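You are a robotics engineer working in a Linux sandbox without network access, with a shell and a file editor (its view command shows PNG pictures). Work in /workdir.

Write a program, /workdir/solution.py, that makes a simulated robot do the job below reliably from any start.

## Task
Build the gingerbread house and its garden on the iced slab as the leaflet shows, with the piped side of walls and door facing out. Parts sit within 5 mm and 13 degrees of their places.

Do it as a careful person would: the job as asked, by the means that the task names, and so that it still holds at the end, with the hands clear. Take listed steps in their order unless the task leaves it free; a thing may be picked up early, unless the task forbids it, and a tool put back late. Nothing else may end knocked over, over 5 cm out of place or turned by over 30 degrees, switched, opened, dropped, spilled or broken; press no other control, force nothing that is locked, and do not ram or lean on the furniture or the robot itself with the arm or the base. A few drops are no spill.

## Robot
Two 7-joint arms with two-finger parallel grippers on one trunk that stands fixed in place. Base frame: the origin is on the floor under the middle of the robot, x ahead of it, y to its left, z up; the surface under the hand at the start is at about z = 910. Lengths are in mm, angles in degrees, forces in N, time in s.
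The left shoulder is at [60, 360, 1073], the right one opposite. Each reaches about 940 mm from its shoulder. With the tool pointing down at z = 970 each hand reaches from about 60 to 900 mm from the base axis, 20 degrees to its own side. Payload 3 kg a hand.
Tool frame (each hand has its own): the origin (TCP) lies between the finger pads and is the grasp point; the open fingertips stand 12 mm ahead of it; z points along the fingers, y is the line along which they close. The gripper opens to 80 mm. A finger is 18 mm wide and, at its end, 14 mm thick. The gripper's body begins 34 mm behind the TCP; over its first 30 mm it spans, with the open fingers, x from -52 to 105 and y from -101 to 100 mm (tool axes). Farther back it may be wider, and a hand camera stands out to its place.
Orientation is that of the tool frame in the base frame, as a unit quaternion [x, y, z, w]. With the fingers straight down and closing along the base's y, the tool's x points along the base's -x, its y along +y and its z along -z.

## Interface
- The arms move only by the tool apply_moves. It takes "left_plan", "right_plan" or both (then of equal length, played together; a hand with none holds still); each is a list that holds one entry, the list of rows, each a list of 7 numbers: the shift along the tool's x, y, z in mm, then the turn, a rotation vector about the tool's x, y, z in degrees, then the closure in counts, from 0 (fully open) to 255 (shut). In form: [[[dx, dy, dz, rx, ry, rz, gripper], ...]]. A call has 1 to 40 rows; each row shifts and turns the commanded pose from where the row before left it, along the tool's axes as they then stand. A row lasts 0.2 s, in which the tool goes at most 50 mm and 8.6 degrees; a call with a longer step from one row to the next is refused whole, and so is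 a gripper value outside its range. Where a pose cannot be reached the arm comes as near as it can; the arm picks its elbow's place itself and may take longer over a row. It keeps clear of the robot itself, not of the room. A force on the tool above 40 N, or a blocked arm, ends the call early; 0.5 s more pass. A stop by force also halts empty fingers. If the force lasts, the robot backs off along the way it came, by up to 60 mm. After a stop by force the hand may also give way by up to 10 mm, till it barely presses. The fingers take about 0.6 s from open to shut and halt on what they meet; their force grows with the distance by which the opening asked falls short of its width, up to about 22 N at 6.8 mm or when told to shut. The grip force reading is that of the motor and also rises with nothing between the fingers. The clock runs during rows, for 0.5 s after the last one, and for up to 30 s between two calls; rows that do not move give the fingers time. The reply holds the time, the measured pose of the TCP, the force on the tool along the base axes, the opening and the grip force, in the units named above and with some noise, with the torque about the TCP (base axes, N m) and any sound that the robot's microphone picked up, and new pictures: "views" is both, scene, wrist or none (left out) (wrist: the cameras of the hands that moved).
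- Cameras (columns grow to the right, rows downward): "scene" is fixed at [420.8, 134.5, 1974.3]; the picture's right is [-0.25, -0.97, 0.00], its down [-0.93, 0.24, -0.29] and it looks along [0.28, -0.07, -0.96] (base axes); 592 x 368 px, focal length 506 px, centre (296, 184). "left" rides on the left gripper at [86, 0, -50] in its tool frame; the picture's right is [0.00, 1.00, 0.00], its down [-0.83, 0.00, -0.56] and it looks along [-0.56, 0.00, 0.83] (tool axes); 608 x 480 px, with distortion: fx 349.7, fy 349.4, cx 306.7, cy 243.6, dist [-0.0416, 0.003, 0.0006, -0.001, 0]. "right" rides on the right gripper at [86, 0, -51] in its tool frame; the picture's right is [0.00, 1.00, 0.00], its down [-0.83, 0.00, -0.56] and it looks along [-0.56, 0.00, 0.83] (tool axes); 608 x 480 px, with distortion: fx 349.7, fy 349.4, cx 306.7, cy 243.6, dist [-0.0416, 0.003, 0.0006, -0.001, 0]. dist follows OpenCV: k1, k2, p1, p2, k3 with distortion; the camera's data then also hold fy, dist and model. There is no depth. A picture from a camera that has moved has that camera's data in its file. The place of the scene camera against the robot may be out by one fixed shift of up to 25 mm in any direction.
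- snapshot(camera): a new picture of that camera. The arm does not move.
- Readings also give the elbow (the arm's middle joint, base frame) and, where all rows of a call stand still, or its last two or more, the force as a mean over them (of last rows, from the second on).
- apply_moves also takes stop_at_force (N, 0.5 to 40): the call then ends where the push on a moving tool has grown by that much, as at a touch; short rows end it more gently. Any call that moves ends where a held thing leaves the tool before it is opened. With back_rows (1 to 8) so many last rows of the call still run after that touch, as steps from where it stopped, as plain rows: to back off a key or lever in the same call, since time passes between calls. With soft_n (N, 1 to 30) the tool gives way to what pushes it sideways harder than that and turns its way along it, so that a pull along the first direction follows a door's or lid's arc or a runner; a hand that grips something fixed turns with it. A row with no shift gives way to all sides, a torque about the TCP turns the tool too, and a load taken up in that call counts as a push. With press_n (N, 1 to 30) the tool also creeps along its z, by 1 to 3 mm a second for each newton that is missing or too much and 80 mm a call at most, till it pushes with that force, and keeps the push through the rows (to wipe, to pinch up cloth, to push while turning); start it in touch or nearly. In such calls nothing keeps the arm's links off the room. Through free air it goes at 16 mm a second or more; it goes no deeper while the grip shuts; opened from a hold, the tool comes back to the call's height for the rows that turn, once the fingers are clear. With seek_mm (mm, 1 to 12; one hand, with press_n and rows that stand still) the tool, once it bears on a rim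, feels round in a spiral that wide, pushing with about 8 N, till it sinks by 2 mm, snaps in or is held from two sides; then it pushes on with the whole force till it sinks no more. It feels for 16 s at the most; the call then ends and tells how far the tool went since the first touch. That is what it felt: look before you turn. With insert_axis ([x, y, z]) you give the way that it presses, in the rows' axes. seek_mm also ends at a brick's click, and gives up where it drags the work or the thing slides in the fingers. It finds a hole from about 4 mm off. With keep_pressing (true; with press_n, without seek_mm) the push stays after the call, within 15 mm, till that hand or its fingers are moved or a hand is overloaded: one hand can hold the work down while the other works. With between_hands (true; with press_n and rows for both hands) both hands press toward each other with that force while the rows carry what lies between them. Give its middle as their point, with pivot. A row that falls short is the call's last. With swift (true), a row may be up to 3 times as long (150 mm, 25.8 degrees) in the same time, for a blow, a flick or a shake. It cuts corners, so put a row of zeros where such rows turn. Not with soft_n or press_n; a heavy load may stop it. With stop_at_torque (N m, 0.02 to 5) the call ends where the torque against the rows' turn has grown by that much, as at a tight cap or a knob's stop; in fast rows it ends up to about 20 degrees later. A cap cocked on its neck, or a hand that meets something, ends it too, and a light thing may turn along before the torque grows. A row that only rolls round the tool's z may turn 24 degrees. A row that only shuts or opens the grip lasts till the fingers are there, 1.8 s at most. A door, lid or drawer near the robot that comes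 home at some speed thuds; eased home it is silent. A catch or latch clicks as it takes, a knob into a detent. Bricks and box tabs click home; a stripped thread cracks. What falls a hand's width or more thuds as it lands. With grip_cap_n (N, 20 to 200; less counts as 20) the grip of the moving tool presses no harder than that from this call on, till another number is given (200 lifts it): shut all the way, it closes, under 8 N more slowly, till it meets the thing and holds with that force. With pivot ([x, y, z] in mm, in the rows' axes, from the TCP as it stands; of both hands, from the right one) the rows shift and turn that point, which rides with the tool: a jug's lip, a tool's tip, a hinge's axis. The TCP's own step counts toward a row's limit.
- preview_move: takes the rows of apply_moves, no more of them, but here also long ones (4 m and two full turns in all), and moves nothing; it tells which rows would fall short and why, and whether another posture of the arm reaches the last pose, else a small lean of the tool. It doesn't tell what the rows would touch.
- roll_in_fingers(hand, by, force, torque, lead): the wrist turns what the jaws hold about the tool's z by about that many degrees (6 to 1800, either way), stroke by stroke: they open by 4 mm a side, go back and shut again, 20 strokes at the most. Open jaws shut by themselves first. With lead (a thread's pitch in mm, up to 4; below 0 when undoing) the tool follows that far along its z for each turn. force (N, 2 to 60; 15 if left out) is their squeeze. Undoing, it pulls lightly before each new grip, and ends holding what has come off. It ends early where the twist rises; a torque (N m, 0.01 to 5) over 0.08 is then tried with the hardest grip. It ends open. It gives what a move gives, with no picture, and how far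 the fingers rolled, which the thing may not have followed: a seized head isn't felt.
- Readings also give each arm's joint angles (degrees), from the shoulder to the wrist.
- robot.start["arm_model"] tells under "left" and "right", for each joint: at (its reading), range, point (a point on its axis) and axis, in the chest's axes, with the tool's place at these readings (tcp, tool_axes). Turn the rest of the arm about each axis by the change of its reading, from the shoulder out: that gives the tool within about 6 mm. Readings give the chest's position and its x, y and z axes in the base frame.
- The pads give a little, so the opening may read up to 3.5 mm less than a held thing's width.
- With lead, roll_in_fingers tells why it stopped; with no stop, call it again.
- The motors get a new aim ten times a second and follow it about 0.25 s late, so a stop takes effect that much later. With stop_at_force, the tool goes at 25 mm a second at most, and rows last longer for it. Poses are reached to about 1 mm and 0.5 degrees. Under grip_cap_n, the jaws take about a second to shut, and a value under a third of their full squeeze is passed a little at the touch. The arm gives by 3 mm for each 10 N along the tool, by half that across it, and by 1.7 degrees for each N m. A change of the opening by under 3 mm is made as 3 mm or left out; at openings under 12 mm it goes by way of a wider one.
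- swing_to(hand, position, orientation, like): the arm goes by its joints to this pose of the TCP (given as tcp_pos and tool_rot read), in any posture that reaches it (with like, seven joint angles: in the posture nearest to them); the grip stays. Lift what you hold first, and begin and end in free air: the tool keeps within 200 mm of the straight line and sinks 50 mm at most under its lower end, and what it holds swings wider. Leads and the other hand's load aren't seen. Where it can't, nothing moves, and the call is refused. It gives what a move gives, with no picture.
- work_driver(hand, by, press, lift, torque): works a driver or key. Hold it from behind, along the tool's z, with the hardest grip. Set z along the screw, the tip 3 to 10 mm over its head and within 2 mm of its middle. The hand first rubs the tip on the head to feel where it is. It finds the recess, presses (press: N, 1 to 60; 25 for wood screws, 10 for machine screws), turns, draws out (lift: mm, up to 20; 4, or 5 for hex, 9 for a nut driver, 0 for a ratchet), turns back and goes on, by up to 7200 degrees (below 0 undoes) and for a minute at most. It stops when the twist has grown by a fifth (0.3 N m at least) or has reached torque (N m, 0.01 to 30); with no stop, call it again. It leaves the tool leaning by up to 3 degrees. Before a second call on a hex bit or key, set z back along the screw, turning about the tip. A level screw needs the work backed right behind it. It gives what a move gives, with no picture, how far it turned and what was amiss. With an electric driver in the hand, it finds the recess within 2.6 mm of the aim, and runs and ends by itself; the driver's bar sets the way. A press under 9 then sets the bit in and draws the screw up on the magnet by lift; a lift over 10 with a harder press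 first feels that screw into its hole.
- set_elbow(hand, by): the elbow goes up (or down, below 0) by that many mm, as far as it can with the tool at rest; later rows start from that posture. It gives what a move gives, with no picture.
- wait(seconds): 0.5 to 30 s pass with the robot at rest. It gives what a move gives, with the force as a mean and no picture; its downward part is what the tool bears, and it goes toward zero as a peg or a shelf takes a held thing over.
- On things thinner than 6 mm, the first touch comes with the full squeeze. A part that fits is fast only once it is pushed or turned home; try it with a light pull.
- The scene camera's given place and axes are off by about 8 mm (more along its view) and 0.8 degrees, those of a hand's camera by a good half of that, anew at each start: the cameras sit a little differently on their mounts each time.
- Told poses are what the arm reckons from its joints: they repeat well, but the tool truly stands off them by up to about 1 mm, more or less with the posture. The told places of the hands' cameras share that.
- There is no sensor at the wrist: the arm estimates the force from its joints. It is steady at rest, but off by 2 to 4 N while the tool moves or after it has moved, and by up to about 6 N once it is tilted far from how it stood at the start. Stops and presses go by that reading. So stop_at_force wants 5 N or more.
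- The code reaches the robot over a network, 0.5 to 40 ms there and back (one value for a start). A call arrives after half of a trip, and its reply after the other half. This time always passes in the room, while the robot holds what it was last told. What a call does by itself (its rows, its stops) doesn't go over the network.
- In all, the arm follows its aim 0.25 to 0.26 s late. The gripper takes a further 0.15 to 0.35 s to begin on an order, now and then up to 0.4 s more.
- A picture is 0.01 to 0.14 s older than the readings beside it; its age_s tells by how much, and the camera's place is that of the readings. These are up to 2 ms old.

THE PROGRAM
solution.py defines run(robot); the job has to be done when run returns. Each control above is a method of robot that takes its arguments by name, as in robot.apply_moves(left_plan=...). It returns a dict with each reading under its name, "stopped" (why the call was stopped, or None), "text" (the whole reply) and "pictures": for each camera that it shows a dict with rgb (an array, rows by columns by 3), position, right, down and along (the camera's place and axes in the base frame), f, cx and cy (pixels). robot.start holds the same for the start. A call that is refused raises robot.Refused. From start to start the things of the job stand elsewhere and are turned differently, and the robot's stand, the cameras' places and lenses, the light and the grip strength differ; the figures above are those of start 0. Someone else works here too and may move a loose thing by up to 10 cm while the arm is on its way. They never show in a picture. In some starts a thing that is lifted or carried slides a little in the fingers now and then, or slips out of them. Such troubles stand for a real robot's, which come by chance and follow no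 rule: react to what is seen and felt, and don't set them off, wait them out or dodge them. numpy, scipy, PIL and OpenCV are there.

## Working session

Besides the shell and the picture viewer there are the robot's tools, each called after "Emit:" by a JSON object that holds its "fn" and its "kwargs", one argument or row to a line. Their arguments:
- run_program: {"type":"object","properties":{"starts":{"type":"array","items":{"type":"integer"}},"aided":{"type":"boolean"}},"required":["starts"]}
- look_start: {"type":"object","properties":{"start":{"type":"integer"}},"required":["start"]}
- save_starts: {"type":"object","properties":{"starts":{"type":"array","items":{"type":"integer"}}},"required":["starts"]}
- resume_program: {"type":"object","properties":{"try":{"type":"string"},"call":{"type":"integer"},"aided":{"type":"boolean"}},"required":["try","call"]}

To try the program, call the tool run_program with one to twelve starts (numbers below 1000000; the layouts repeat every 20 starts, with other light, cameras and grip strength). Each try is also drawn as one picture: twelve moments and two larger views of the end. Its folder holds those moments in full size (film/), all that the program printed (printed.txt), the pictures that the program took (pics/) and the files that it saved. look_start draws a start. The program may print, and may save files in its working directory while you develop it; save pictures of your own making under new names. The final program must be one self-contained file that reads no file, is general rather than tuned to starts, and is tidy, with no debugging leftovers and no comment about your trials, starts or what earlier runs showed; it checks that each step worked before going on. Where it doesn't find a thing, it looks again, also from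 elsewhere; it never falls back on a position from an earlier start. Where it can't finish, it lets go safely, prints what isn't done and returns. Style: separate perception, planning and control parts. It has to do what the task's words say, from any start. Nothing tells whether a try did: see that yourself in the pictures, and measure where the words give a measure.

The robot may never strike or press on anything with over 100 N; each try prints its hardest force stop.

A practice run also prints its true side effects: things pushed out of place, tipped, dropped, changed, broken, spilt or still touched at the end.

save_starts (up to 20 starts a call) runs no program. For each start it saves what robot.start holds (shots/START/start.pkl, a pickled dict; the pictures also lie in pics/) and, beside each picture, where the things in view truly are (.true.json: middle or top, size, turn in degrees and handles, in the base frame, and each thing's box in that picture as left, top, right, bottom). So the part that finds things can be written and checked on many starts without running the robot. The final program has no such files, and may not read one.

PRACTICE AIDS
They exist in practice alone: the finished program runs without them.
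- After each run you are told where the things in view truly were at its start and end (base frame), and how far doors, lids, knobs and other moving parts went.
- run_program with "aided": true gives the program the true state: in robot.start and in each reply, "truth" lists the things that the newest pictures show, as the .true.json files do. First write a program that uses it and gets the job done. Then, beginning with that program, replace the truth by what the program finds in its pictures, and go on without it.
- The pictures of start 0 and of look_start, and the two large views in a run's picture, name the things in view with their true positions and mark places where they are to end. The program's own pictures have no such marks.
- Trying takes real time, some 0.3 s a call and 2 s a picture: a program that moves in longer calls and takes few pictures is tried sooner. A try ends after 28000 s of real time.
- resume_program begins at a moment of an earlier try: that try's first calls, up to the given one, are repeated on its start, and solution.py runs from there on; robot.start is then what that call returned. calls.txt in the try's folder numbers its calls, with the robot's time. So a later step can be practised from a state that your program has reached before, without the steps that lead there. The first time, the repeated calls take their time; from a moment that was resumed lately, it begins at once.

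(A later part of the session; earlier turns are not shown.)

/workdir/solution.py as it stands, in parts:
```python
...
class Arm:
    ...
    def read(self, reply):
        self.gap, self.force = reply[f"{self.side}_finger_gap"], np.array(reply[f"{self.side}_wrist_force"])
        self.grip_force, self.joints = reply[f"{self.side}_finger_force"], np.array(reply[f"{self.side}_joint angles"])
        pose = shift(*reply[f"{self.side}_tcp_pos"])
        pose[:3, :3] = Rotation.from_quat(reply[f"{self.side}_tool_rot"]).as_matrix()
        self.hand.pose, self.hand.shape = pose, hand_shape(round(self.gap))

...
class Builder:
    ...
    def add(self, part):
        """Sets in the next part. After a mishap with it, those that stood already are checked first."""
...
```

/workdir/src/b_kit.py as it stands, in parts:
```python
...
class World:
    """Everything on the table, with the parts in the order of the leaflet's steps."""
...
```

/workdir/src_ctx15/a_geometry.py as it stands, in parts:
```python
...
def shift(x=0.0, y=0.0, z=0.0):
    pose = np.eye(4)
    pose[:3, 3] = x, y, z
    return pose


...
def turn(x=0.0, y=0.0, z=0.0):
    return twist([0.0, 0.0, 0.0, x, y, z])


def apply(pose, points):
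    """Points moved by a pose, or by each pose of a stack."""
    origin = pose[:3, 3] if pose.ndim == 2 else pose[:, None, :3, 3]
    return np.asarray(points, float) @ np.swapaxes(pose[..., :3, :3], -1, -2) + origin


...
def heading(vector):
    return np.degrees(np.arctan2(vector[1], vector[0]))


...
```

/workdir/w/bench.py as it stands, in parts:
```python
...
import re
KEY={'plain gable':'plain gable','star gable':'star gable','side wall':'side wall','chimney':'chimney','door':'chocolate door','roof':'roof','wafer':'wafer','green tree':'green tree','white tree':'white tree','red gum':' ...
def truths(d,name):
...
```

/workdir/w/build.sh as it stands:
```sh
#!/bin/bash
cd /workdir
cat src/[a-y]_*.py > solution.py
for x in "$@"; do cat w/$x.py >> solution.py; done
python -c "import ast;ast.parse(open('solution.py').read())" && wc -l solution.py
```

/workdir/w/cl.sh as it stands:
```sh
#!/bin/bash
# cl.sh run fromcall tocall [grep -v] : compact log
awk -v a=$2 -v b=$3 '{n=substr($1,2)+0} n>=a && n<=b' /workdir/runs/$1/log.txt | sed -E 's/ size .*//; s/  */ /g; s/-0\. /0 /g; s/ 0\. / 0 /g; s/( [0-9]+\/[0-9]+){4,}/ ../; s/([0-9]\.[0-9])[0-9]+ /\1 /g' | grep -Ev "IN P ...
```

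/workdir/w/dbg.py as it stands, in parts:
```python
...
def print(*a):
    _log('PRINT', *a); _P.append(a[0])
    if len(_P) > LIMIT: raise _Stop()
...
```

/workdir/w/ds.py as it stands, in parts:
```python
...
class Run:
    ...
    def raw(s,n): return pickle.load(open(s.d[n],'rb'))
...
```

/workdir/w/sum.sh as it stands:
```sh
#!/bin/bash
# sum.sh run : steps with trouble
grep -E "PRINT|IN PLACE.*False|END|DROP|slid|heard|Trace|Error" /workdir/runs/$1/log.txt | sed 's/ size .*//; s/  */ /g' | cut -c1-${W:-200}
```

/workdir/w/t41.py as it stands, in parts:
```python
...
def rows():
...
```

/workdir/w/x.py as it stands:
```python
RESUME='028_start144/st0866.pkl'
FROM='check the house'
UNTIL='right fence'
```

View /workdir/pics/v.png

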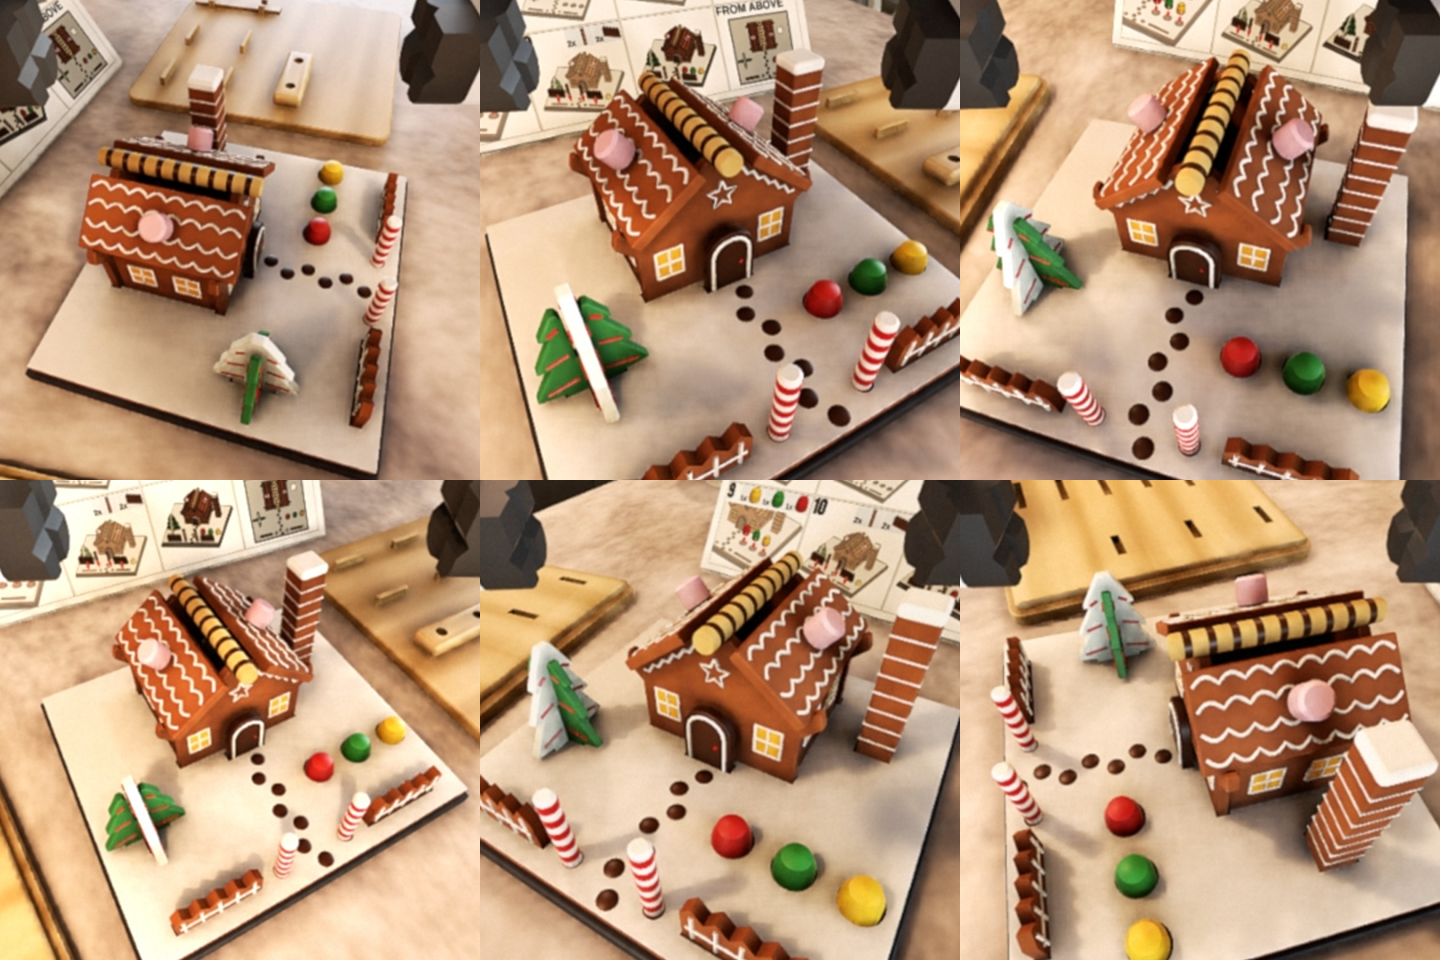

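```bash
cd /workdir; W=220 w/cl.sh 037_start171 695 750 "fit" | head -40; cd w; python - <<'EOF'
from ds import *
r=Run('037_start162');print(r.last['truth'] if not isinstance(r.last['truth'],dict) else r.last['truth']['things'][:3])
EOF
```

```text
[697 227s] feel left short 0.6 [-0.3 -0.7 1. ]
[709 237s] measured [ 0.3 -0.2 92.2 -0.2 0.0 0.01] in hand [-0.0 0.1 0.2 -0.1 -0.2 -0.14] belief-truth [0.2 0.1 0.22]
[712 247s] measured [-0.1 0.0 73.0 -0.2 0.2 -0.13] in hand [-0.0 0 0.2 0 -0.2 0 ] belief-truth [-0.0 -0.1 0.02]
[714 247s] feel left short 0.7 [0.9 1. 1.2]
[717 258s] measured [ 1.1 0.1 11.6 0.2 -0.3 0.56] in hand [ 0.0 0.6 0.1 -0.5 -0.1 -0.23] belief-truth [ 0.1 0.6 -0.33]
[720 268s] measured [-1.4 0.4 10.5 -0.1 0.0 -0.39] in hand [ 0.2 -0.2 0.0 -0.1 0.1 -0.06] belief-truth [-0.3 0.6 0.56]
[726 268s] TEXT ["stopped in row 4 (left hand): the force on the tool changed by as much as was asked; the commanded pose now lies on the row's line, as far along as the tool got"]
[726 268s] feel left short 7.2 [ 0 -0.4 0.6]
[728 278s] measured [0.5 0.0 6.1 0.2 0.0 0.03] in hand [ 0.4 -0.0 0.0 -0.1 0.4 -0.04] belief-truth [ 0.1 -0.4 0.19]
[729 278s] PRINT Setback (lowering the white tree): it stopped 6 mm and 0 degrees from its place.
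[736 288s] measured [-0.1 -0.9 92.3 0.1 -0.1 0.17] in hand [-0.4 0.0 0.2 -0.4 0.4 -0.17] belief-truth [1.1 0.5 0.37]
[743 296s] measured [-0.6 -0.2 73.1 -0.0 0.2 -0.34] in hand [-0.4 0 0.2 0 0.4 0 ] belief-truth [0.3 0.2 0.14]
[749 296s] feel left short 0.8 [0.1 0.4 1.1]
[{'name': 'iced cake slab', 'centre': [710.0, -50.0, 919.0], 'size': [264.0, 248.0, 18.0], 'yaw': -91.0, 'tilt': 0, 'foot_top_z': [910.0, 928.0]}, {'name': 'plain gable wall', 'centre': [797.0, -52.0, 966.0], 'size': [126.0, 7.0, 93.0], 'yaw': -91.0, 'tilt': 0, 'foot_top_z': [920.0, 1013.0]}, {'name': 'star gable wall', 'centre': [712.0, -50.0, 966.0], 'size': [126.0, 7.0, 93.0], 'yaw': -91.0, 'tilt': 0, 'foot_top_z': [920.0, 1013.0]}, {'name': 'gingerbread side wall', 'centre': [754.0, -6.0, 948.0], 'size': [75.0, 7.0, 56.0], 'yaw': 179.0, 'tilt': 0, 'foot_top_z': [920.0, 976.0]}, {'name': 'gingerbread roof panel', 'centre': [755.0, -11.0, 1003.0], 'size': [50.0, 110.0, 24.0], 'yaw': -91.0, 'tilt': 38, 'foot_top_z': [978.0, 1028.0]}, {'name': 'gingerbread fence', 'centre': [606.0, 25.0, 939.0], 'size': [60.0, 7.0, 38.0], 'yaw': 89.0, 'tilt': 0, 'foot_top_z': [920.0, 958.0]}, {'name': 'peppermint stick', 'centre': [606.0, -23.0, 951.0], 'size': [10.0, 10.0, 62.0], 'yaw': 50.0, 'tilt': 0, 'foot_top_z': [920.0, 982.0]}, {'name': 'gingerbread side wall', 'centre': [753.0, -97.0, 948.0], 'size': [75.0, 7.0, 56.0], 'yaw': -1.0, 'tilt': 0, 'foot_top_z': [920.0, 976.0]}, {'name': 'gingerbread roof panel', 'centre': [754.0, -91.0, 1003.0], 'size': [50.0, 110.0, 24.0], 'yaw': -91.0, 'tilt': 38, 'foot_top_z': [978.0, 1028.0]}, {'name': 'gingerbread fence', 'centre': [605.0, -122.0, 939.0], 'size': [60.0, 7.0, 38.0], 'yaw': -91.0, 'tilt': 0, 'foot_top_z': [920.0, 958.0]}, {'name': 'peppermint stick', 'centre': [606.0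, -74.0, 951.0], 'size': [10.0, 10.0, 62.0], 'yaw': 32.0, 'tilt': 0, 'foot_top_z': [920.0, 982.0]}, {'name': 'wafer roll', 'centre': [753.0, -51.0, 1014.0], 'size': [13.0, 112.0, 13.0], 'yaw': 89.0, 'tilt': 18, 'foot_top_z': [1006.0, 1023.0]}, {'name': 'chocolate door', 'centre': [701.0, -50.0, 945.0], 'size': [32.0, 7.0, 50.0], 'yaw': -91.0, 'tilt': 0, 'foot_top_z': [920.0, 970.0]}, {'name': 'gingerbread chimney', 'centre': [762.0, -138.0, 975.0], 'size': [22.0, 22.0, 110.0], 'yaw': 179.0, 'tilt': 0, 'foot_top_z': [920.0, 1030.0]}, {'name': 'green tree biscuit', 'centre': [675.0, 44.0, 954.0], 'size': [58.0, 7.0, 69.0], 'yaw': -91.0, 'tilt': 0, 'foot_top_z': [920.0, 989.0]}, {'name': 'white tree biscuit', 'centre': [676.0, 43.0, 959.0], 'size': [58.0, 7.0, 78.0], 'yaw': -1.0, 'tilt': 0, 'foot_top_z': [920.0, 998.0]}]
```

```bash
cd /workdir/w; cat > chk.py <<'EOF'
"chk.py RUN... | chk.py -f file-with-'truly, at the end'-lines : place and facing of all parts against the slab"
from ds import *
import re
NAME={'plain gable':'plain gable wall','star gable':'star gable wall','side wall':'gingerbread side wall','roof':'gingerbread roof panel','fence':'gingerbread fence','stick':'peppermint stick','wafer':'wafer roll','door':'chocolate door','chimney':'gingerbread chimney','green tree':'green tree biscuit','white tree':'white tree biscuit','red':'red gumdrop','green gum':'green gumdrop','yellow':'yellow gumdrop'}
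def check(label,T):
    s=[t for t in T if 'slab' in t['name']][0];S0=shift(*s['centre'])@turn(z=s['yaw']+90)@shift(42.5,0,9)
    P=World().parts;rows=[];miss=[]
    for p in P:
        nm=[v for k,v in NAME.items() if k in p.name][0];want=apply(S0@p.seat,p.shape.middle)
        C=[t for t in T if t['name']==nm]
        t=min(C,key=lambda t:np.linalg.norm(t['centre']-want)) if C else None
        twin=sum(q.kind is p.kind for q in P)
        if t is None or (len(C)<twin and np.linalg.norm(t['centre']-want)>20): miss.append(p.name);continue
        per=360/len(p.kind.symmetries) if not p.kind.round else 180 if 'wafer' in p.name else 1e-9
        y=heading((S0@p.seat)[:3,2 if 'wafer' in p.name else 0])-90
        rows.append((p.name,t['centre']-want,(t['yaw']-y+per/2)%per-per/2,want))
    # the slab's turn is told to a degree only
    D=np.array([r[1] for r in rows]);d=np.linalg.norm(D,axis=1);a=np.abs([r[2] for r in rows])
    print(label,'OK ' if d.max()<5 and a.max()<13 else 'BAD',f'worst {d.max():.1f} mm ({rows[d.argmax()][0]}), {a.max():.0f} deg ({rows[a.argmax()][0]}); not listed:',miss)
    for r,x,y in zip(rows,d,a):
        if x>3.5 or y>8: print('    ',r[0],r[1],f'{r[2]:.0f}')
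if sys.argv[1]=='-f':
    for k,l in enumerate(open(sys.argv[2])):
        T=[dict(name=n.strip(),centre=np.array(c.split(','),float),yaw=float(y)) for n,c,y in re.findall(r'([a-z ]+?) (?:middle )?\[([^\]]+)\],? (?:turned )?(-?[\d.]+)',l)]
        if T: check(l.split()[0],T)
else:
    for run in sys.argv[1:]:
        r=Run(run);T=[]
        for n in sorted(r.d)[::-1][:7]:
            X=r.raw(n)['truth'];X=X['things'] if isinstance(X,dict) else X
            for t in X:
                if 'centre' in t and not any(u['name']==t['name'] and np.linalg.norm(np.subtract(u['centre'],t['centre']))<15 for u in T): T.append(t)
        check(run,T)
EOF
python chk.py 037_start171 037_start162 037_start154 037_start156 036_start150 028_start143; cd ..; w/build.sh dbg nat
```

```text
037_start171 BAD worst 2.7 mm (green tree), 180 deg (plain gable); not listed: ['red gumdrop', 'green gumdrop', 'yellow gumdrop']
     plain gable [ 1.5  0.  -0.5] -180
037_start162 BAD worst 2.9 mm (right stick), 180 deg (plain gable); not listed: ['red gumdrop', 'green gumdrop', 'yellow gumdrop']
     plain gable [ 2.51 -0.53 -0.5 ] -180
037_start154 BAD worst 3.5 mm (right fence), 180 deg (plain gable); not listed: ['red gumdrop', 'green gumdrop', 'yellow gumdrop']
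     plain gable [ 2.71 -0.11 -0.5 ] -180
037_start156 OK  worst 3.4 mm (left stick), 0 deg (left stick); not listed: ['red gumdrop', 'green gumdrop', 'yellow gumdrop']
036_start150 BAD worst 3.1 mm (right roof panel), 180 deg (plain gable); not listed: ['red gumdrop', 'green gumdrop', 'yellow gumdrop']
     plain gable [ 1.51 -0.47 -0.5 ] -180
028_start143 BAD worst 3.7 mm (plain gable), 180 deg (plain gable); not listed: ['red gumdrop', 'green gumdrop', 'yellow gumdrop']
     plain gable [ 3.55 -1.05 -0.5 ] -180
     chimney [ 3.53 -0.22 -0.5 ] 0
2594 solution.py
```

```bash
cd /workdir; sed -i 's/shift(42.5,0,9)/shift(44.5,0,9)/' w/chk.py; rm -r src_ctx15; cp -r src src_ctx15
```

```text
(no output)
```

Emit:
{"fn": "run_program", "kwargs": {
  "starts": [159,165,160,168],
  "aided": true
}}

```text
start 159: the program ran to its end; ended at 1594 s after 1026 calls; force stops 0; side effects: none; picture: runs/038_start159/film.png
truly, at the start (base frame, mm): iced cake slab middle [666.0, -61.0, 919.0], turned -90.0 degrees; plain gable wall middle [782.0, 317.0, 968.0], turned -83.0 degrees; star gable wall middle [737.0, 312.0, 968.0], turned -83.0 degrees; gingerbread side wall middle [693.0, 306.0, 950.0], turned -83.0 degrees; gingerbread roof panel middle [780.0, -284.0, 944.0], turned -95.0 degrees; gingerbread fence middle [603.0, 295.0, 941.0], turned -83.0 degrees; peppermint stick middle [673.0, -270.0, 953.0], turned -95.0 degrees; gingerbread side wall middle [648.0, 301.0, 950.0], turned -83.0 degrees; gingerbread roof panel middle [773.0, -369.0, 944.0], turned -95.0 degrees; gingerbread fence middle [559.0, 290.0, 941.0], turned -83.0 degrees; peppermint stick middle [669.0, -320.0, 953.0], turned -95.0 degrees; wafer roll middle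 [658.0, -562.0, 916.0], turned -108.0 degrees; chocolate door middle [650.0, 165.0, 947.0], turned -83.0 degrees; gingerbread chimney middle [658.0, -450.0, 977.0], turned -95.0 degrees; green tree biscuit middle [799.0, 183.0, 956.0], turned -83.0 degrees; white tree biscuit middle [724.0, 174.0, 961.0], turned -83.0 degrees
truly, at the end (base frame, mm): iced cake slab middle [653.0, -48.0, 919.0], turned -90.0 degrees; plain gable wall middle [739.0, -48.0, 966.0], turned 90.0 degrees; star gable wall middle [655.0, -48.0, 966.0], turned -90.0 degrees; gingerbread roof panel middle [698.0, -8.0, 1003.0], turned -90.0 degrees; gingerbread fence middle [549.0, 25.0, 939.0], turned 90.0 degrees; peppermint stick middle [548.0, -21.0, 951.0], turned 18.0 degrees; gingerbread side wall middle [697.0, -95.0, 948.0], turned 0.0 degrees; gingerbread roof panel middle [698.0, -88.0, 1003.0], turned 90.0 degrees; gingerbread fence middle [549.0, -122.0, 939.0], turned -91.0 degrees; peppermint stick middle [549.0, -74.0, 951.0], turned -21.0 degrees; wafer roll middle [697.0, -48.0, 1014.0], turned 90.0 degrees; chocolate door middle [645.0, -49.0, 945.0], turned -90.0 degrees; gingerbread chimney middle [707.0, -134.0, 975.0], turned -90.0 degrees; green tree biscuit middle [618.0, 46.0, 954.0], turned -89.0 degrees; white tree biscuit middle [617.0, 45.0, 959.0], turned -1.0 degrees; red gumdrop middle [601.0, -88.0, 932.0], turned 167.0 degrees
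1 prints; ['The house and its garden stand.']

start 165: the program ran to its end; ended at 1445 s after 982 calls; force stops 0; side effects: none; picture: runs/038_start165/film.png
truly, at the start (base frame, mm): iced cake slab middle [681.0, 50.0, 919.0], turned -90.0 degrees; plain gable wall middle [827.0, 404.0, 968.0], turned -90.0 degrees; star gable wall middle [782.0, 404.0, 968.0], turned -90.0 degrees; gingerbread side wall middle [737.0, 404.0, 950.0], turned -90.0 degrees; gingerbread roof panel middle [772.0, -181.0, 944.0], turned -93.0 degrees; gingerbread fence middle [647.0, 404.0, 941.0], turned -90.0 degrees; peppermint stick middle [665.0, -170.0, 953.0], turned -93.0 degrees; gingerbread side wall middle [692.0, 404.0, 950.0], turned -90.0 degrees; gingerbread roof panel middle [768.0, -266.0, 944.0], turned -93.0 degrees; gingerbread fence middle [602.0, 405.0, 941.0], turned -90.0 degrees; peppermint stick middle [662.0, -220.0, 953.0], turned -93.0 degrees; wafer roll middle [772.0, -396.0, 928.0], turned -80.0 degrees; chocolate door middle [676.0, 269.0, 947.0], turned -90.0 degrees; gingerbread chimney middle [655.0, -350.0, 977.0], turned -93.0 degrees; green tree biscuit middle [826.0, 269.0, 956.0], turned -90.0 degrees; white tree biscuit middle [751.0, 269.0, 961.0], turned -90.0 degrees
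truly, at the end (base frame, mm): iced cake slab middle [681.0, 50.0, 919.0], turned -90.0 degrees; plain gable wall middle [767.0, 49.0, 966.0], turned 90.0 degrees; star gable wall middle [683.0, 50.0, 966.0], turned -90.0 degrees; gingerbread side wall middle [726.0, 96.0, 948.0], turned -180.0 degrees; gingerbread roof panel middle [725.0, 89.0, 1003.0], turned -90.0 degrees; gingerbread fence middle [577.0, 124.0, 939.0], turned 90.0 degrees; peppermint stick middle [577.0, 76.0, 951.0], turned -117.0 degrees; gingerbread side wall middle [726.0, 3.0, 948.0], turned 0.0 degrees; gingerbread roof panel middle [725.0, 10.0, 1003.0], turned -90.0 degrees; gingerbread fence middle [577.0, -24.0, 939.0], turned -90.0 degrees; peppermint stick middle [577.0, 24.0, 951.0], turned 3.0 degrees; wafer roll middle [726.0, 49.0, 1014.0], turned -90.0 degrees; chocolate door middle [673.0, 50.0, 945.0], turned -90.0 degrees; gingerbread chimney middle [736.0, -36.0, 975.0], turned 180.0 degrees; green tree biscuit middle [645.0, 143.0, 954.0], turned -89.0 degrees; white tree biscuit middle [646.0, 144.0, 959.0], turned 0.0 degrees
1 prints; ['The house and its garden stand.']

start 160: the program ran to its end; ended at 1669 s after 1042 calls; force stops 0; side effects: none; picture: runs/038_start160/film.png
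truly, at the start (base frame, mm): iced cake slab middle [682.0, 40.0, 919.0], turned -88.0 degrees; plain gable wall middle [778.0, 454.0, 968.0], turned -74.0 degrees; star gable wall middle [735.0, 442.0, 968.0], turned -74.0 degrees; gingerbread side wall middle [692.0, 429.0, 950.0], turned -74.0 degrees; gingerbread roof panel middle [750.0, -192.0, 944.0], turned -98.0 degrees; gingerbread fence middle [605.0, 404.0, 941.0], turned -74.0 degrees; peppermint stick middle [644.0, -172.0, 953.0], turned -98.0 degrees; gingerbread side wall middle [648.0, 417.0, 950.0], turned -74.0 degrees; gingerbread roof panel middle [738.0, -276.0, 944.0], turned -98.0 degrees; gingerbread fence middle [562.0, 392.0, 941.0], turned -74.0 degrees; peppermint stick middle [637.0, -221.0, 953.0], turned -98.0 degrees; wafer roll middle [592.0, -271.0, 928.0], turned 177.0 degrees; chocolate door middle [672.0, 283.0, 947.0], turned -74.0 degrees; gingerbread chimney middle [619.0, -350.0, 977.0], turned -98.0 degrees; green tree biscuit middle [816.0, 325.0, 956.0], turned -74.0 degrees; white tree biscuit middle [744.0, 304.0, 961.0], turned -74.0 degrees
truly, at the end (base frame, mm): iced cake slab middle [678.0, 40.0, 919.0], turned -88.0 degrees; plain gable wall middle [765.0, 43.0, 966.0], turned 92.0 degrees; star gable wall middle [681.0, 40.0, 966.0], turned -88.0 degrees; gingerbread side wall middle [721.0, 88.0, 948.0], turned -178.0 degrees; gingerbread roof panel middle [722.0, 81.0, 1003.0], turned -88.0 degrees; gingerbread fence middle [571.0, 110.0, 939.0], turned -88.0 degrees; peppermint stick middle [574.0, 62.0, 951.0], turned 76.0 degrees; gingerbread roof panel middle [725.0, 2.0, 1003.0], turned -88.0 degrees; gingerbread fence middle [577.0, -38.0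, 939.0], turned -88.0 degrees; peppermint stick middle [576.0, 10.0, 951.0], turned 6.0 degrees; wafer roll middle [723.0, 41.0, 1014.0], turned 92.0 degrees; chocolate door middle [669.0, 40.0, 945.0], turned -88.0 degrees; gingerbread chimney middle [736.0, -43.0, 975.0], turned -88.0 degrees; green tree biscuit middle [640.0, 132.0, 954.0], turned -88.0 degrees; white tree biscuit middle [640.0, 133.0, 959.0], turned 2.0 degrees; red gumdrop middle [628.0, -3.0, 932.0], turned -157.0 degrees
1 prints; ['The house and its garden stand.']

start 168: the program ran to its end; ended at 1496 s after 1009 calls; force stops 0; side effects: none; picture: runs/038_start168/film.png
truly, at the start (base frame, mm): iced cake slab middle [707.0, 52.0, 919.0], turned -90.0 degrees; plain gable wall middle [811.0, 430.0, 968.0], turned -84.0 degrees; star gable wall middle [767.0, 426.0, 968.0], turned -84.0 degrees; gingerbread side wall middle [722.0, 422.0, 950.0], turned -84.0 degrees; gingerbread roof panel middle [783.0, -163.0, 944.0], turned -90.0 degrees; gingerbread fence middle [632.0, 413.0, 941.0], turned -84.0 degrees; peppermint stick middle [675.0, -158.0, 953.0], turned -90.0 degrees; gingerbread side wall middle [677.0, 417.0, 950.0], turned -84.0 degrees; gingerbread roof panel middle [783.0, -248.0, 944.0], turned -90.0 degrees; gingerbread fence middle [587.0, 409.0, 941.0], turned -84.0 degrees; peppermint stick middle [675.0, -208.0, 953.0], turned -90.0 degrees; wafer roll middle [727.0, -85.0, 933.0], turned -56.0 degrees; chocolate door middle [675.0, 282.0, 947.0], turned -84.0 degrees; gingerbread chimney middle [676.0, -338.0, 977.0], turned -90.0 degrees; green tree biscuit middle [825.0, 296.0, 956.0], turned -84.0 degrees; white tree biscuit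 middle [750.0, 289.0, 961.0], turned -84.0 degrees
truly, at the end (base frame, mm): iced cake slab middle [685.0, 56.0, 919.0], turned -90.0 degrees; plain gable wall middle [772.0, 56.0, 966.0], turned 90.0 degrees; star gable wall middle [688.0, 55.0, 966.0], turned -90.0 degrees; gingerbread side wall middle [730.0, 102.0, 948.0], turned -180.0 degrees; gingerbread roof panel middle [730.0, 95.0, 1003.0], turned -90.0 degrees; gingerbread fence middle [582.0, 130.0, 939.0], turned 90.0 degrees; peppermint stick middle [581.0, 82.0, 951.0], turned 23.0 degrees; gingerbread side wall middle [730.0, 9.0, 948.0], turned 0.0 degrees; gingerbread roof panel middle [731.0, 16.0, 1003.0], turned -90.0 degrees; gingerbread fence middle [581.0, -18.0, 939.0], turned -90.0 degrees; peppermint stick middle [581.0, 30.0, 951.0], turned 3.0 degrees; wafer roll middle [730.0, 55.0, 1014.0], turned 90.0 degrees; chocolate door middle [676.0, 55.0, 945.0], turned -90.0 degrees; gingerbread chimney middle [740.0, -30.0, 975.0], turned -90.0 degrees; green tree biscuit middle [650.0, 149.0, 954.0], turned -91.0 degrees; white tree biscuit middle [650.0, 150.0, 959.0], turned -1.0 degrees
truly, parts that move: island near top drawer slides from 0 (shut) to 482 (open) mm: 0 at the start, 0 to 0 on the way, 0 at the end
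1 prints; ['The house and its garden stand.']
```

```bash
cd /workdir/w; python chk.py 038_start159 038_start165 038_start160 038_start168; cd ..; for r in 159 165 160 168; do echo == $r; w/sum.sh 038_start$r; grep -E "IN PLACE.*gumdrop" runs/038_start$r/log.txt | tail -3 | cut -c1-150; done; diff -rq src src_ctx15
```

```text
038_start159 OK  worst 1.4 mm (door), 1 deg (left side wall); not listed: ['green gumdrop', 'yellow gumdrop']
038_start165 OK  worst 1.4 mm (wafer roll), 1 deg (green tree); not listed: ['red gumdrop', 'green gumdrop', 'yellow gumdrop']
038_start160 OK  worst 1.6 mm (right stick), 0 deg (left stick); not listed: ['red gumdrop', 'green gumdrop', 'yellow gumdrop']
038_start168 OK  worst 1.6 mm (right roof panel), 1 deg (green tree); not listed: ['red gumdrop', 'green gumdrop', 'yellow gumdrop']
== 159
[131 82s] slid slab [-48. 16. 0.] [-41.37 13.29 -0. ] -0.34631363244647534
[817 253s] slid slab [33.45 -0.23 -0. ] [-13.43 13.45 -0. ] -0.2202416570951116
[1026 327s] PRINT The house and its garden stand.
[1026 327s] END 1594.5
[1024 319s]   IN PLACE red gumdrop True [0.87 2.5 ] [0.65 0.32 0.48] 
[1024 321s]   IN PLACE green gumdrop True [0.53 2.6 ] [-0.24  0.    0.48] 
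[1024 322s]   IN PLACE yellow gumdrop True [0.94 3.25] [-0.6  -0.61  0.39] 
== 165
[982 254s] PRINT The house and its garden stand.
[982 254s] END 1445.4
[980 246s]   IN PLACE red gumdrop True [0.72 2.43] [-0.48  0.05  0.54] 
[980 247s]   IN PLACE green gumdrop True [1.12 1.87] [-0.99 -0.09  0.51] 
[980 249s]   IN PLACE yellow gumdrop True [0.9  5.74] [-0.75 -0.42  0.25] 
== 160
[128 82s] slid slab [-16. 0. 0.] [-4.49 -0.19 0. ] 2.0234039813693685
[1042 360s] PRINT The house and its garden stand.
[1042 360s] END 1668.8
[1040 352s]   IN PLACE red gumdrop True [1.15 2.03] [ 0.57 -0.87  0.51] 
[1040 353s]   IN PLACE green gumdrop True [0.73 1.31] [ 0.2  -0.11  0.7 ] 
[1040 355s]   IN PLACE yellow gumdrop True [0.84 5.99] [-0.72 -0.31  0.3 ] 
== 168
[113 83s] slid slab [-32. 8. 0.] [-22.23 3.38 -0. ] -0.292340981000693
[1009 293s] PRINT The house and its garden stand.
[1009 293s] END 1496.3
[1007 285s]   IN PLACE red gumdrop True [1.52 2.45] [-1.22  0.7   0.56] 
[1007 286s]   IN PLACE green gumdrop True [1.5  2.28] [-1.1  -0.84  0.58] 
[1007 287s]   IN PLACE yellow gumdrop True [0.98 5.49] [-0.78 -0.54  0.27] 
```

```bash
cd /workdir; w/build.sh; awk 'length>120{n++} END{print n" lines over 120"}' solution.py; awk 'length>130{n++} END{print n" lines over 130"}' solution.py; for f in src/*.py; do echo "$f head: $(head -2 $f | tr '\n' '|' | cut -c1-30)  tail: $(tail -3 $f | tr '\n' '|' | rev | cut -c1-20 | rev)"; done; which pyflakes pycodestyle ruff flake8 black pylint 2>/dev/null; python - <<'EOF'
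import ast,re,collections
s=open('/workdir/solution.py').read();t=ast.parse(s)
defs=[]
for n in ast.walk(t):
    if isinstance(n,(ast.FunctionDef,ast.ClassDef)): defs.append(n.name)
for n in t.body:
    if isinstance(n,ast.Assign):
        for x in ast.walk(n.targets[0]):
            if isinstance(x,ast.Name): defs.append(x.id)
    if isinstance(n,(ast.Import,ast.ImportFrom)): defs+=[a.asname or a.name for a in n.names]
use=collections.Counter()
stores=set()
for n in ast.walk(t):
    if isinstance(n,ast.Name) and isinstance(n.ctx,ast.Load): use[n.id]+=1
    if isinstance(n,ast.Attribute):
        if isinstance(n.ctx,ast.Load): use[n.attr]+=1
        else: stores.add(n.attr)
print('unused defs',[d for d in defs if not use[d] and not d.startswith('__')]);print('unused attrs',[a for a in stores if not use[a]])
for f in ast.walk(t):
    if isinstance(f,ast.FunctionDef):
        L={n.id for n in ast.walk(f) if isinstance(n,ast.Name) and isinstance(n.ctx,ast.Load)}
        St={n.id for n in ast.walk(f) if isinstance(n,ast.Name) and isinstance(n.ctx,ast.Store)}|{a.arg for a in f.args.args}
        if St-L-{'_','self'}: print(f.name,St-L-{'_','self'})
top=collections.Counter(n.name for n in t.body if isinstance(n,(ast.FunctionDef,ast.ClassDef)));print([k for k,v in top.items() if v>1])
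print('no docstring:',[f.name for f in ast.walk(t) if isinstance(f,(ast.FunctionDef,ast.ClassDef)) and not ast.get_docstring(f) and f.end_lineno-f.lineno>5 and f.name!='__init__'])
EOF
```

```text
2467 solution.py
46 lines over 120
2 lines over 130
src/a_geometry.py head: """Builds the gingerbread hous  tail: 
src/b_kit.py head: # ----------------------------  tail: 
src/c_vision.py head: # ----------------------------  tail: 
src/d_planning.py head: # ----------------------------  tail: 
src/e_control.py head: # ----------------------------  tail: 
src/f_finding.py head: # ----------------------------  tail: 
src/g_job.py head: ||  tail: 
unused defs ['run']
unused attrs []
[]
no docstring: ['colour_cue', 'project', 'set_in', 'build']bash: rev: command not found
bash: rev: command not found
bash: rev: command not found
bash: rev: command not found
bash: rev: command not found
bash: rev: command not found
bash: rev: command not found
bash: rev: command not found
bash: rev: command not found
bash: rev: command not found
bash: rev: command not found
bash: rev: command not found
bash: rev: command not found
bash: rev: command not found
```

```bash
cd /workdir; awk 'length>120{print FILENAME":"FNR": "$0}' src/*.py | sed 's/^src\///' | cut -c1-200
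```

```text
b_kit.py:48:                            window(window_sides, (23.4, 45.2)), *piped("piping", zigzag), *piped("piping", ornament, 1.8)]), 0.9)
b_kit.py:60:     dashes = [bead("stripe", *ends) for ends in (((7, 20.3), (23, 17.3)), ((7, 41.3), (18.3, 38.7)), ((6.8, 61.3), (12, 58.7)))]
b_kit.py:66:     line = [(cusps + rise, x + along) for x in range(-52, 52, 13) for along, rise in ((0, 0), (4.2, bulge), (8.8, bulge))]
b_kit.py:80:          ((-166.5, -164), (-132, 132)), ((79, 81.5), (-132, 132)), ((-164, 79), (-132, -129)), ((-164, 79), (129, 132)))],
b_kit.py:86: STAR = [((4.2 if k % 2 else 9) * np.sin(k * np.pi / 5), 69.5 + (4.2 if k % 2 else 9) * np.cos(k * np.pi / 5)) for k in range(6)]
b_kit.py:217: SIDE_WALLS = Kind(SIDE_WALL, ("brown", "piping"), spins(1), by_faces([(0, 0, 43), (0, 0, 48), (0, -14, 46), (0, 14, 46)]),
b_kit.py:218:                   across(74.6, (10, 28, 46)) + upright(56, (-30, -15, 0, 15, 30)) + faces((-27, 0, 27), (10, 28, 46)), FLAT_RESTS)
b_kit.py:227: CHIMNEYS = Kind(CHIMNEY, ("brown", "piping"), spins(4), pinches(ACROSS, 22, [(0, 0, 92), (0, 0, 100)], range(0, 61, 15)),
b_kit.py:237:               pinches(ACROSS, 13, [(0, 0, z) for z in (56, 44, 68, 32, 80)], range(0, 46, 15), backs=(7.5, 9), towards=FACING),
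b_kit.py:276:             Part("right roof panel", ROOFS, board, shift(108, 90, 10), shift(0, -32.2, 73.6) @ turn(x=37.6), ((0, 0, 14),)),
b_kit.py:277:             Part("left roof panel", ROOFS, board, shift(108, 175, 10), shift(0, 32.2, 73.6) @ turn(x=-37.6), ((0, 0, 14),)),
c_vision.py:84:         surround = cv2.morphologyEx(grey, cv2.MORPH_CLOSE, np.ones((61, 61) if colour == "dark" else (15, 15), np.uint8))
c_vision.py:95:         return ramp(cv2.morphologyEx(warmth - 0.8 * np.maximum(yellowness, 0), cv2.MORPH_TOPHAT, np.ones((31, 31), np.uint8)), 0.1, 0.4)
c_vision.py:246:         matches = [(unknown, EdgeMatch(unknown.thing, colour, [t for t in scene if t is not unknown.thing], shot, reach))
c_vision.py:304:         self.evidence = sample(clues.evidence(shot, colour), shot.project(centre + np.dstack(np.meshgrid(steps, steps, [0]))))
d_planning.py:19:     Its slack tells how far the wrist is from flipping over, which it does where the tool tilts up past the forearm's line.
d_planning.py:118:     The tool rolls the way that the wrist can follow, and rights itself meanwhile as far as it takes to keep it from flipping.
d_planning.py:124:         path = np.array([righted(placed_at(start[:3, 3] + share * (end - start)[:3, 3], twist(share * untwist(tilt)) @ start)
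d_planning.py:213:         near = [thing for thing in things if np.linalg.norm(thing.middle - middles, axis=-1).min() < thing.shape.radius + 170]
d_planning.py:274:         """Each pose's cost with an arm and a grip. It is higher on the other arm's side, and where the hand has been blocked."""
d_planning.py:291:                 room = min(shut_room, 2 * hand_room(tool, gap, own_points)) if cost < limit and shut_room > needed else 0
d_planning.py:368:     poses[:, 2, 3] += np.max([heights.lift(posture, hand_shape(80).corners) for posture in postures(0) + postures(2 * STANDOFF)], 0)
d_planning.py:377:     picks, puts = (list(filter(None, (station.best_hold(arm, grip, 16) for arm, grip in itertools.product(arms, choice))))
d_planning.py:387:                 give, take = (Hold(cost, hold.arm, hold.grip, pose, min(80, round(hold.grip.width + 18))) for hold in (pick, put))
d_planning.py:409:                 if np.linalg.norm(thing.middle - points[0]) < thing.shape.radius + 2 * part.shape.radius + 15), default=15)
d_planning.py:423:              for arm, grip in itertools.product(arms, all_grips(part, poses[0])) if target.arm_costs(arm, grip).min() < 12]
d_planning.py:453:     """How well a part lies for being taken, in mm: with room from the points that stand higher, and within easy reach."""
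d_planning.py:472:             if safe[0].max() > max(safe[1].max(), 1) or clearance(part, shift(*length * way) @ part.pose, others) < least:
d_planning.py:492:     """Tool poses with the shut fingertips just behind a part that is to go a given way, the lowest and most upright first."""
d_planning.py:504:             tools.append(frame @ shift(rear - tip[:, 0].max(), -tip[:, 1].mean(), height - tip[:, 2].min()) @ orientation)
e_control.py:71:             stopped = reply["stopped"] or next((line for line in reply["text"].splitlines() if "out of reach" in line), None)
e_control.py:136:         """Shuts the fingers, or squeezes a soft part, anew and a little tighter if it gives. Returns whether they hold."""
e_control.py:187:         return route(arm.shoulder, arm.pose, target, self.bulk(arm), self.heights(22 if arm in self.idle_arms() else 14))
e_control.py:249:             arm.follow(self.path_to(arm, placed_at(arm.pose[:3, 3] * (1, 1, 0) + pose[2, 3] * UP, righted(arm.pose, 0.5))), 24)
f_finding.py:70:     return stride(shift(*seat[:3, 3]), shift(*part.pose[:3, 3])) < 6 and misfit(part, seat)[1] < 25 and seat[2, 2] > 0.99
f_finding.py:127:         """Updates a tray's pose from pictures that should show it, or else finds it anew. Returns how far it has moved."""
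f_finding.py:158:         """Finds the rack or the board, first by its wood and then exactly by the parts that it holds. Returns the pictures."""
f_finding.py:162:         pieces = [(colour, apply(place, corners)) for part, place in zip(parts, places) for colour, corners in part.shape.pieces]
f_finding.py:168:             laden.pose = sweep(tray.shape, "wood", Clues(shots[-1:], others), centre, yaws(36, 3), 180, cell=3, rim=15)[0][1]
f_finding.py:191:         piping = [np.mean([sample(shot.cue("piping"), shot.project(apply(wall.pose, patch))[None]) for shot in shots[-2:]])
f_finding.py:211:             found.append(sweep(part.shape, colour, clues, apply(pose, part.shape.middle), nearby, 9, range(-8, 9, 4))[0])
f_finding.py:242:         if (support > SURE and np.linalg.norm(part.middle - point) < 6) or (support > LIKELY and stride(thought, part.pose) < 12):
g_job.py:280:                 *settings[:-4], ("push the slab back", self.slab.push_back), ("check the house", self.review, parts[:-4]),
g_job.py:306:         return plan if plan or part.kind.brittle else plan_handover(arms, grips, source, target, spot, self.rig.heights(22))
g_job.py:383:             drawn = [self.slab.draw_near(part.seat), part.carrier is self.world.rack and self.rack.draw_near(part.local)]
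g_job.py:404:         for part in [part for part in parts if not (part.known and seated(part, slab) and self.finder.in_place(part, shots))]:
```

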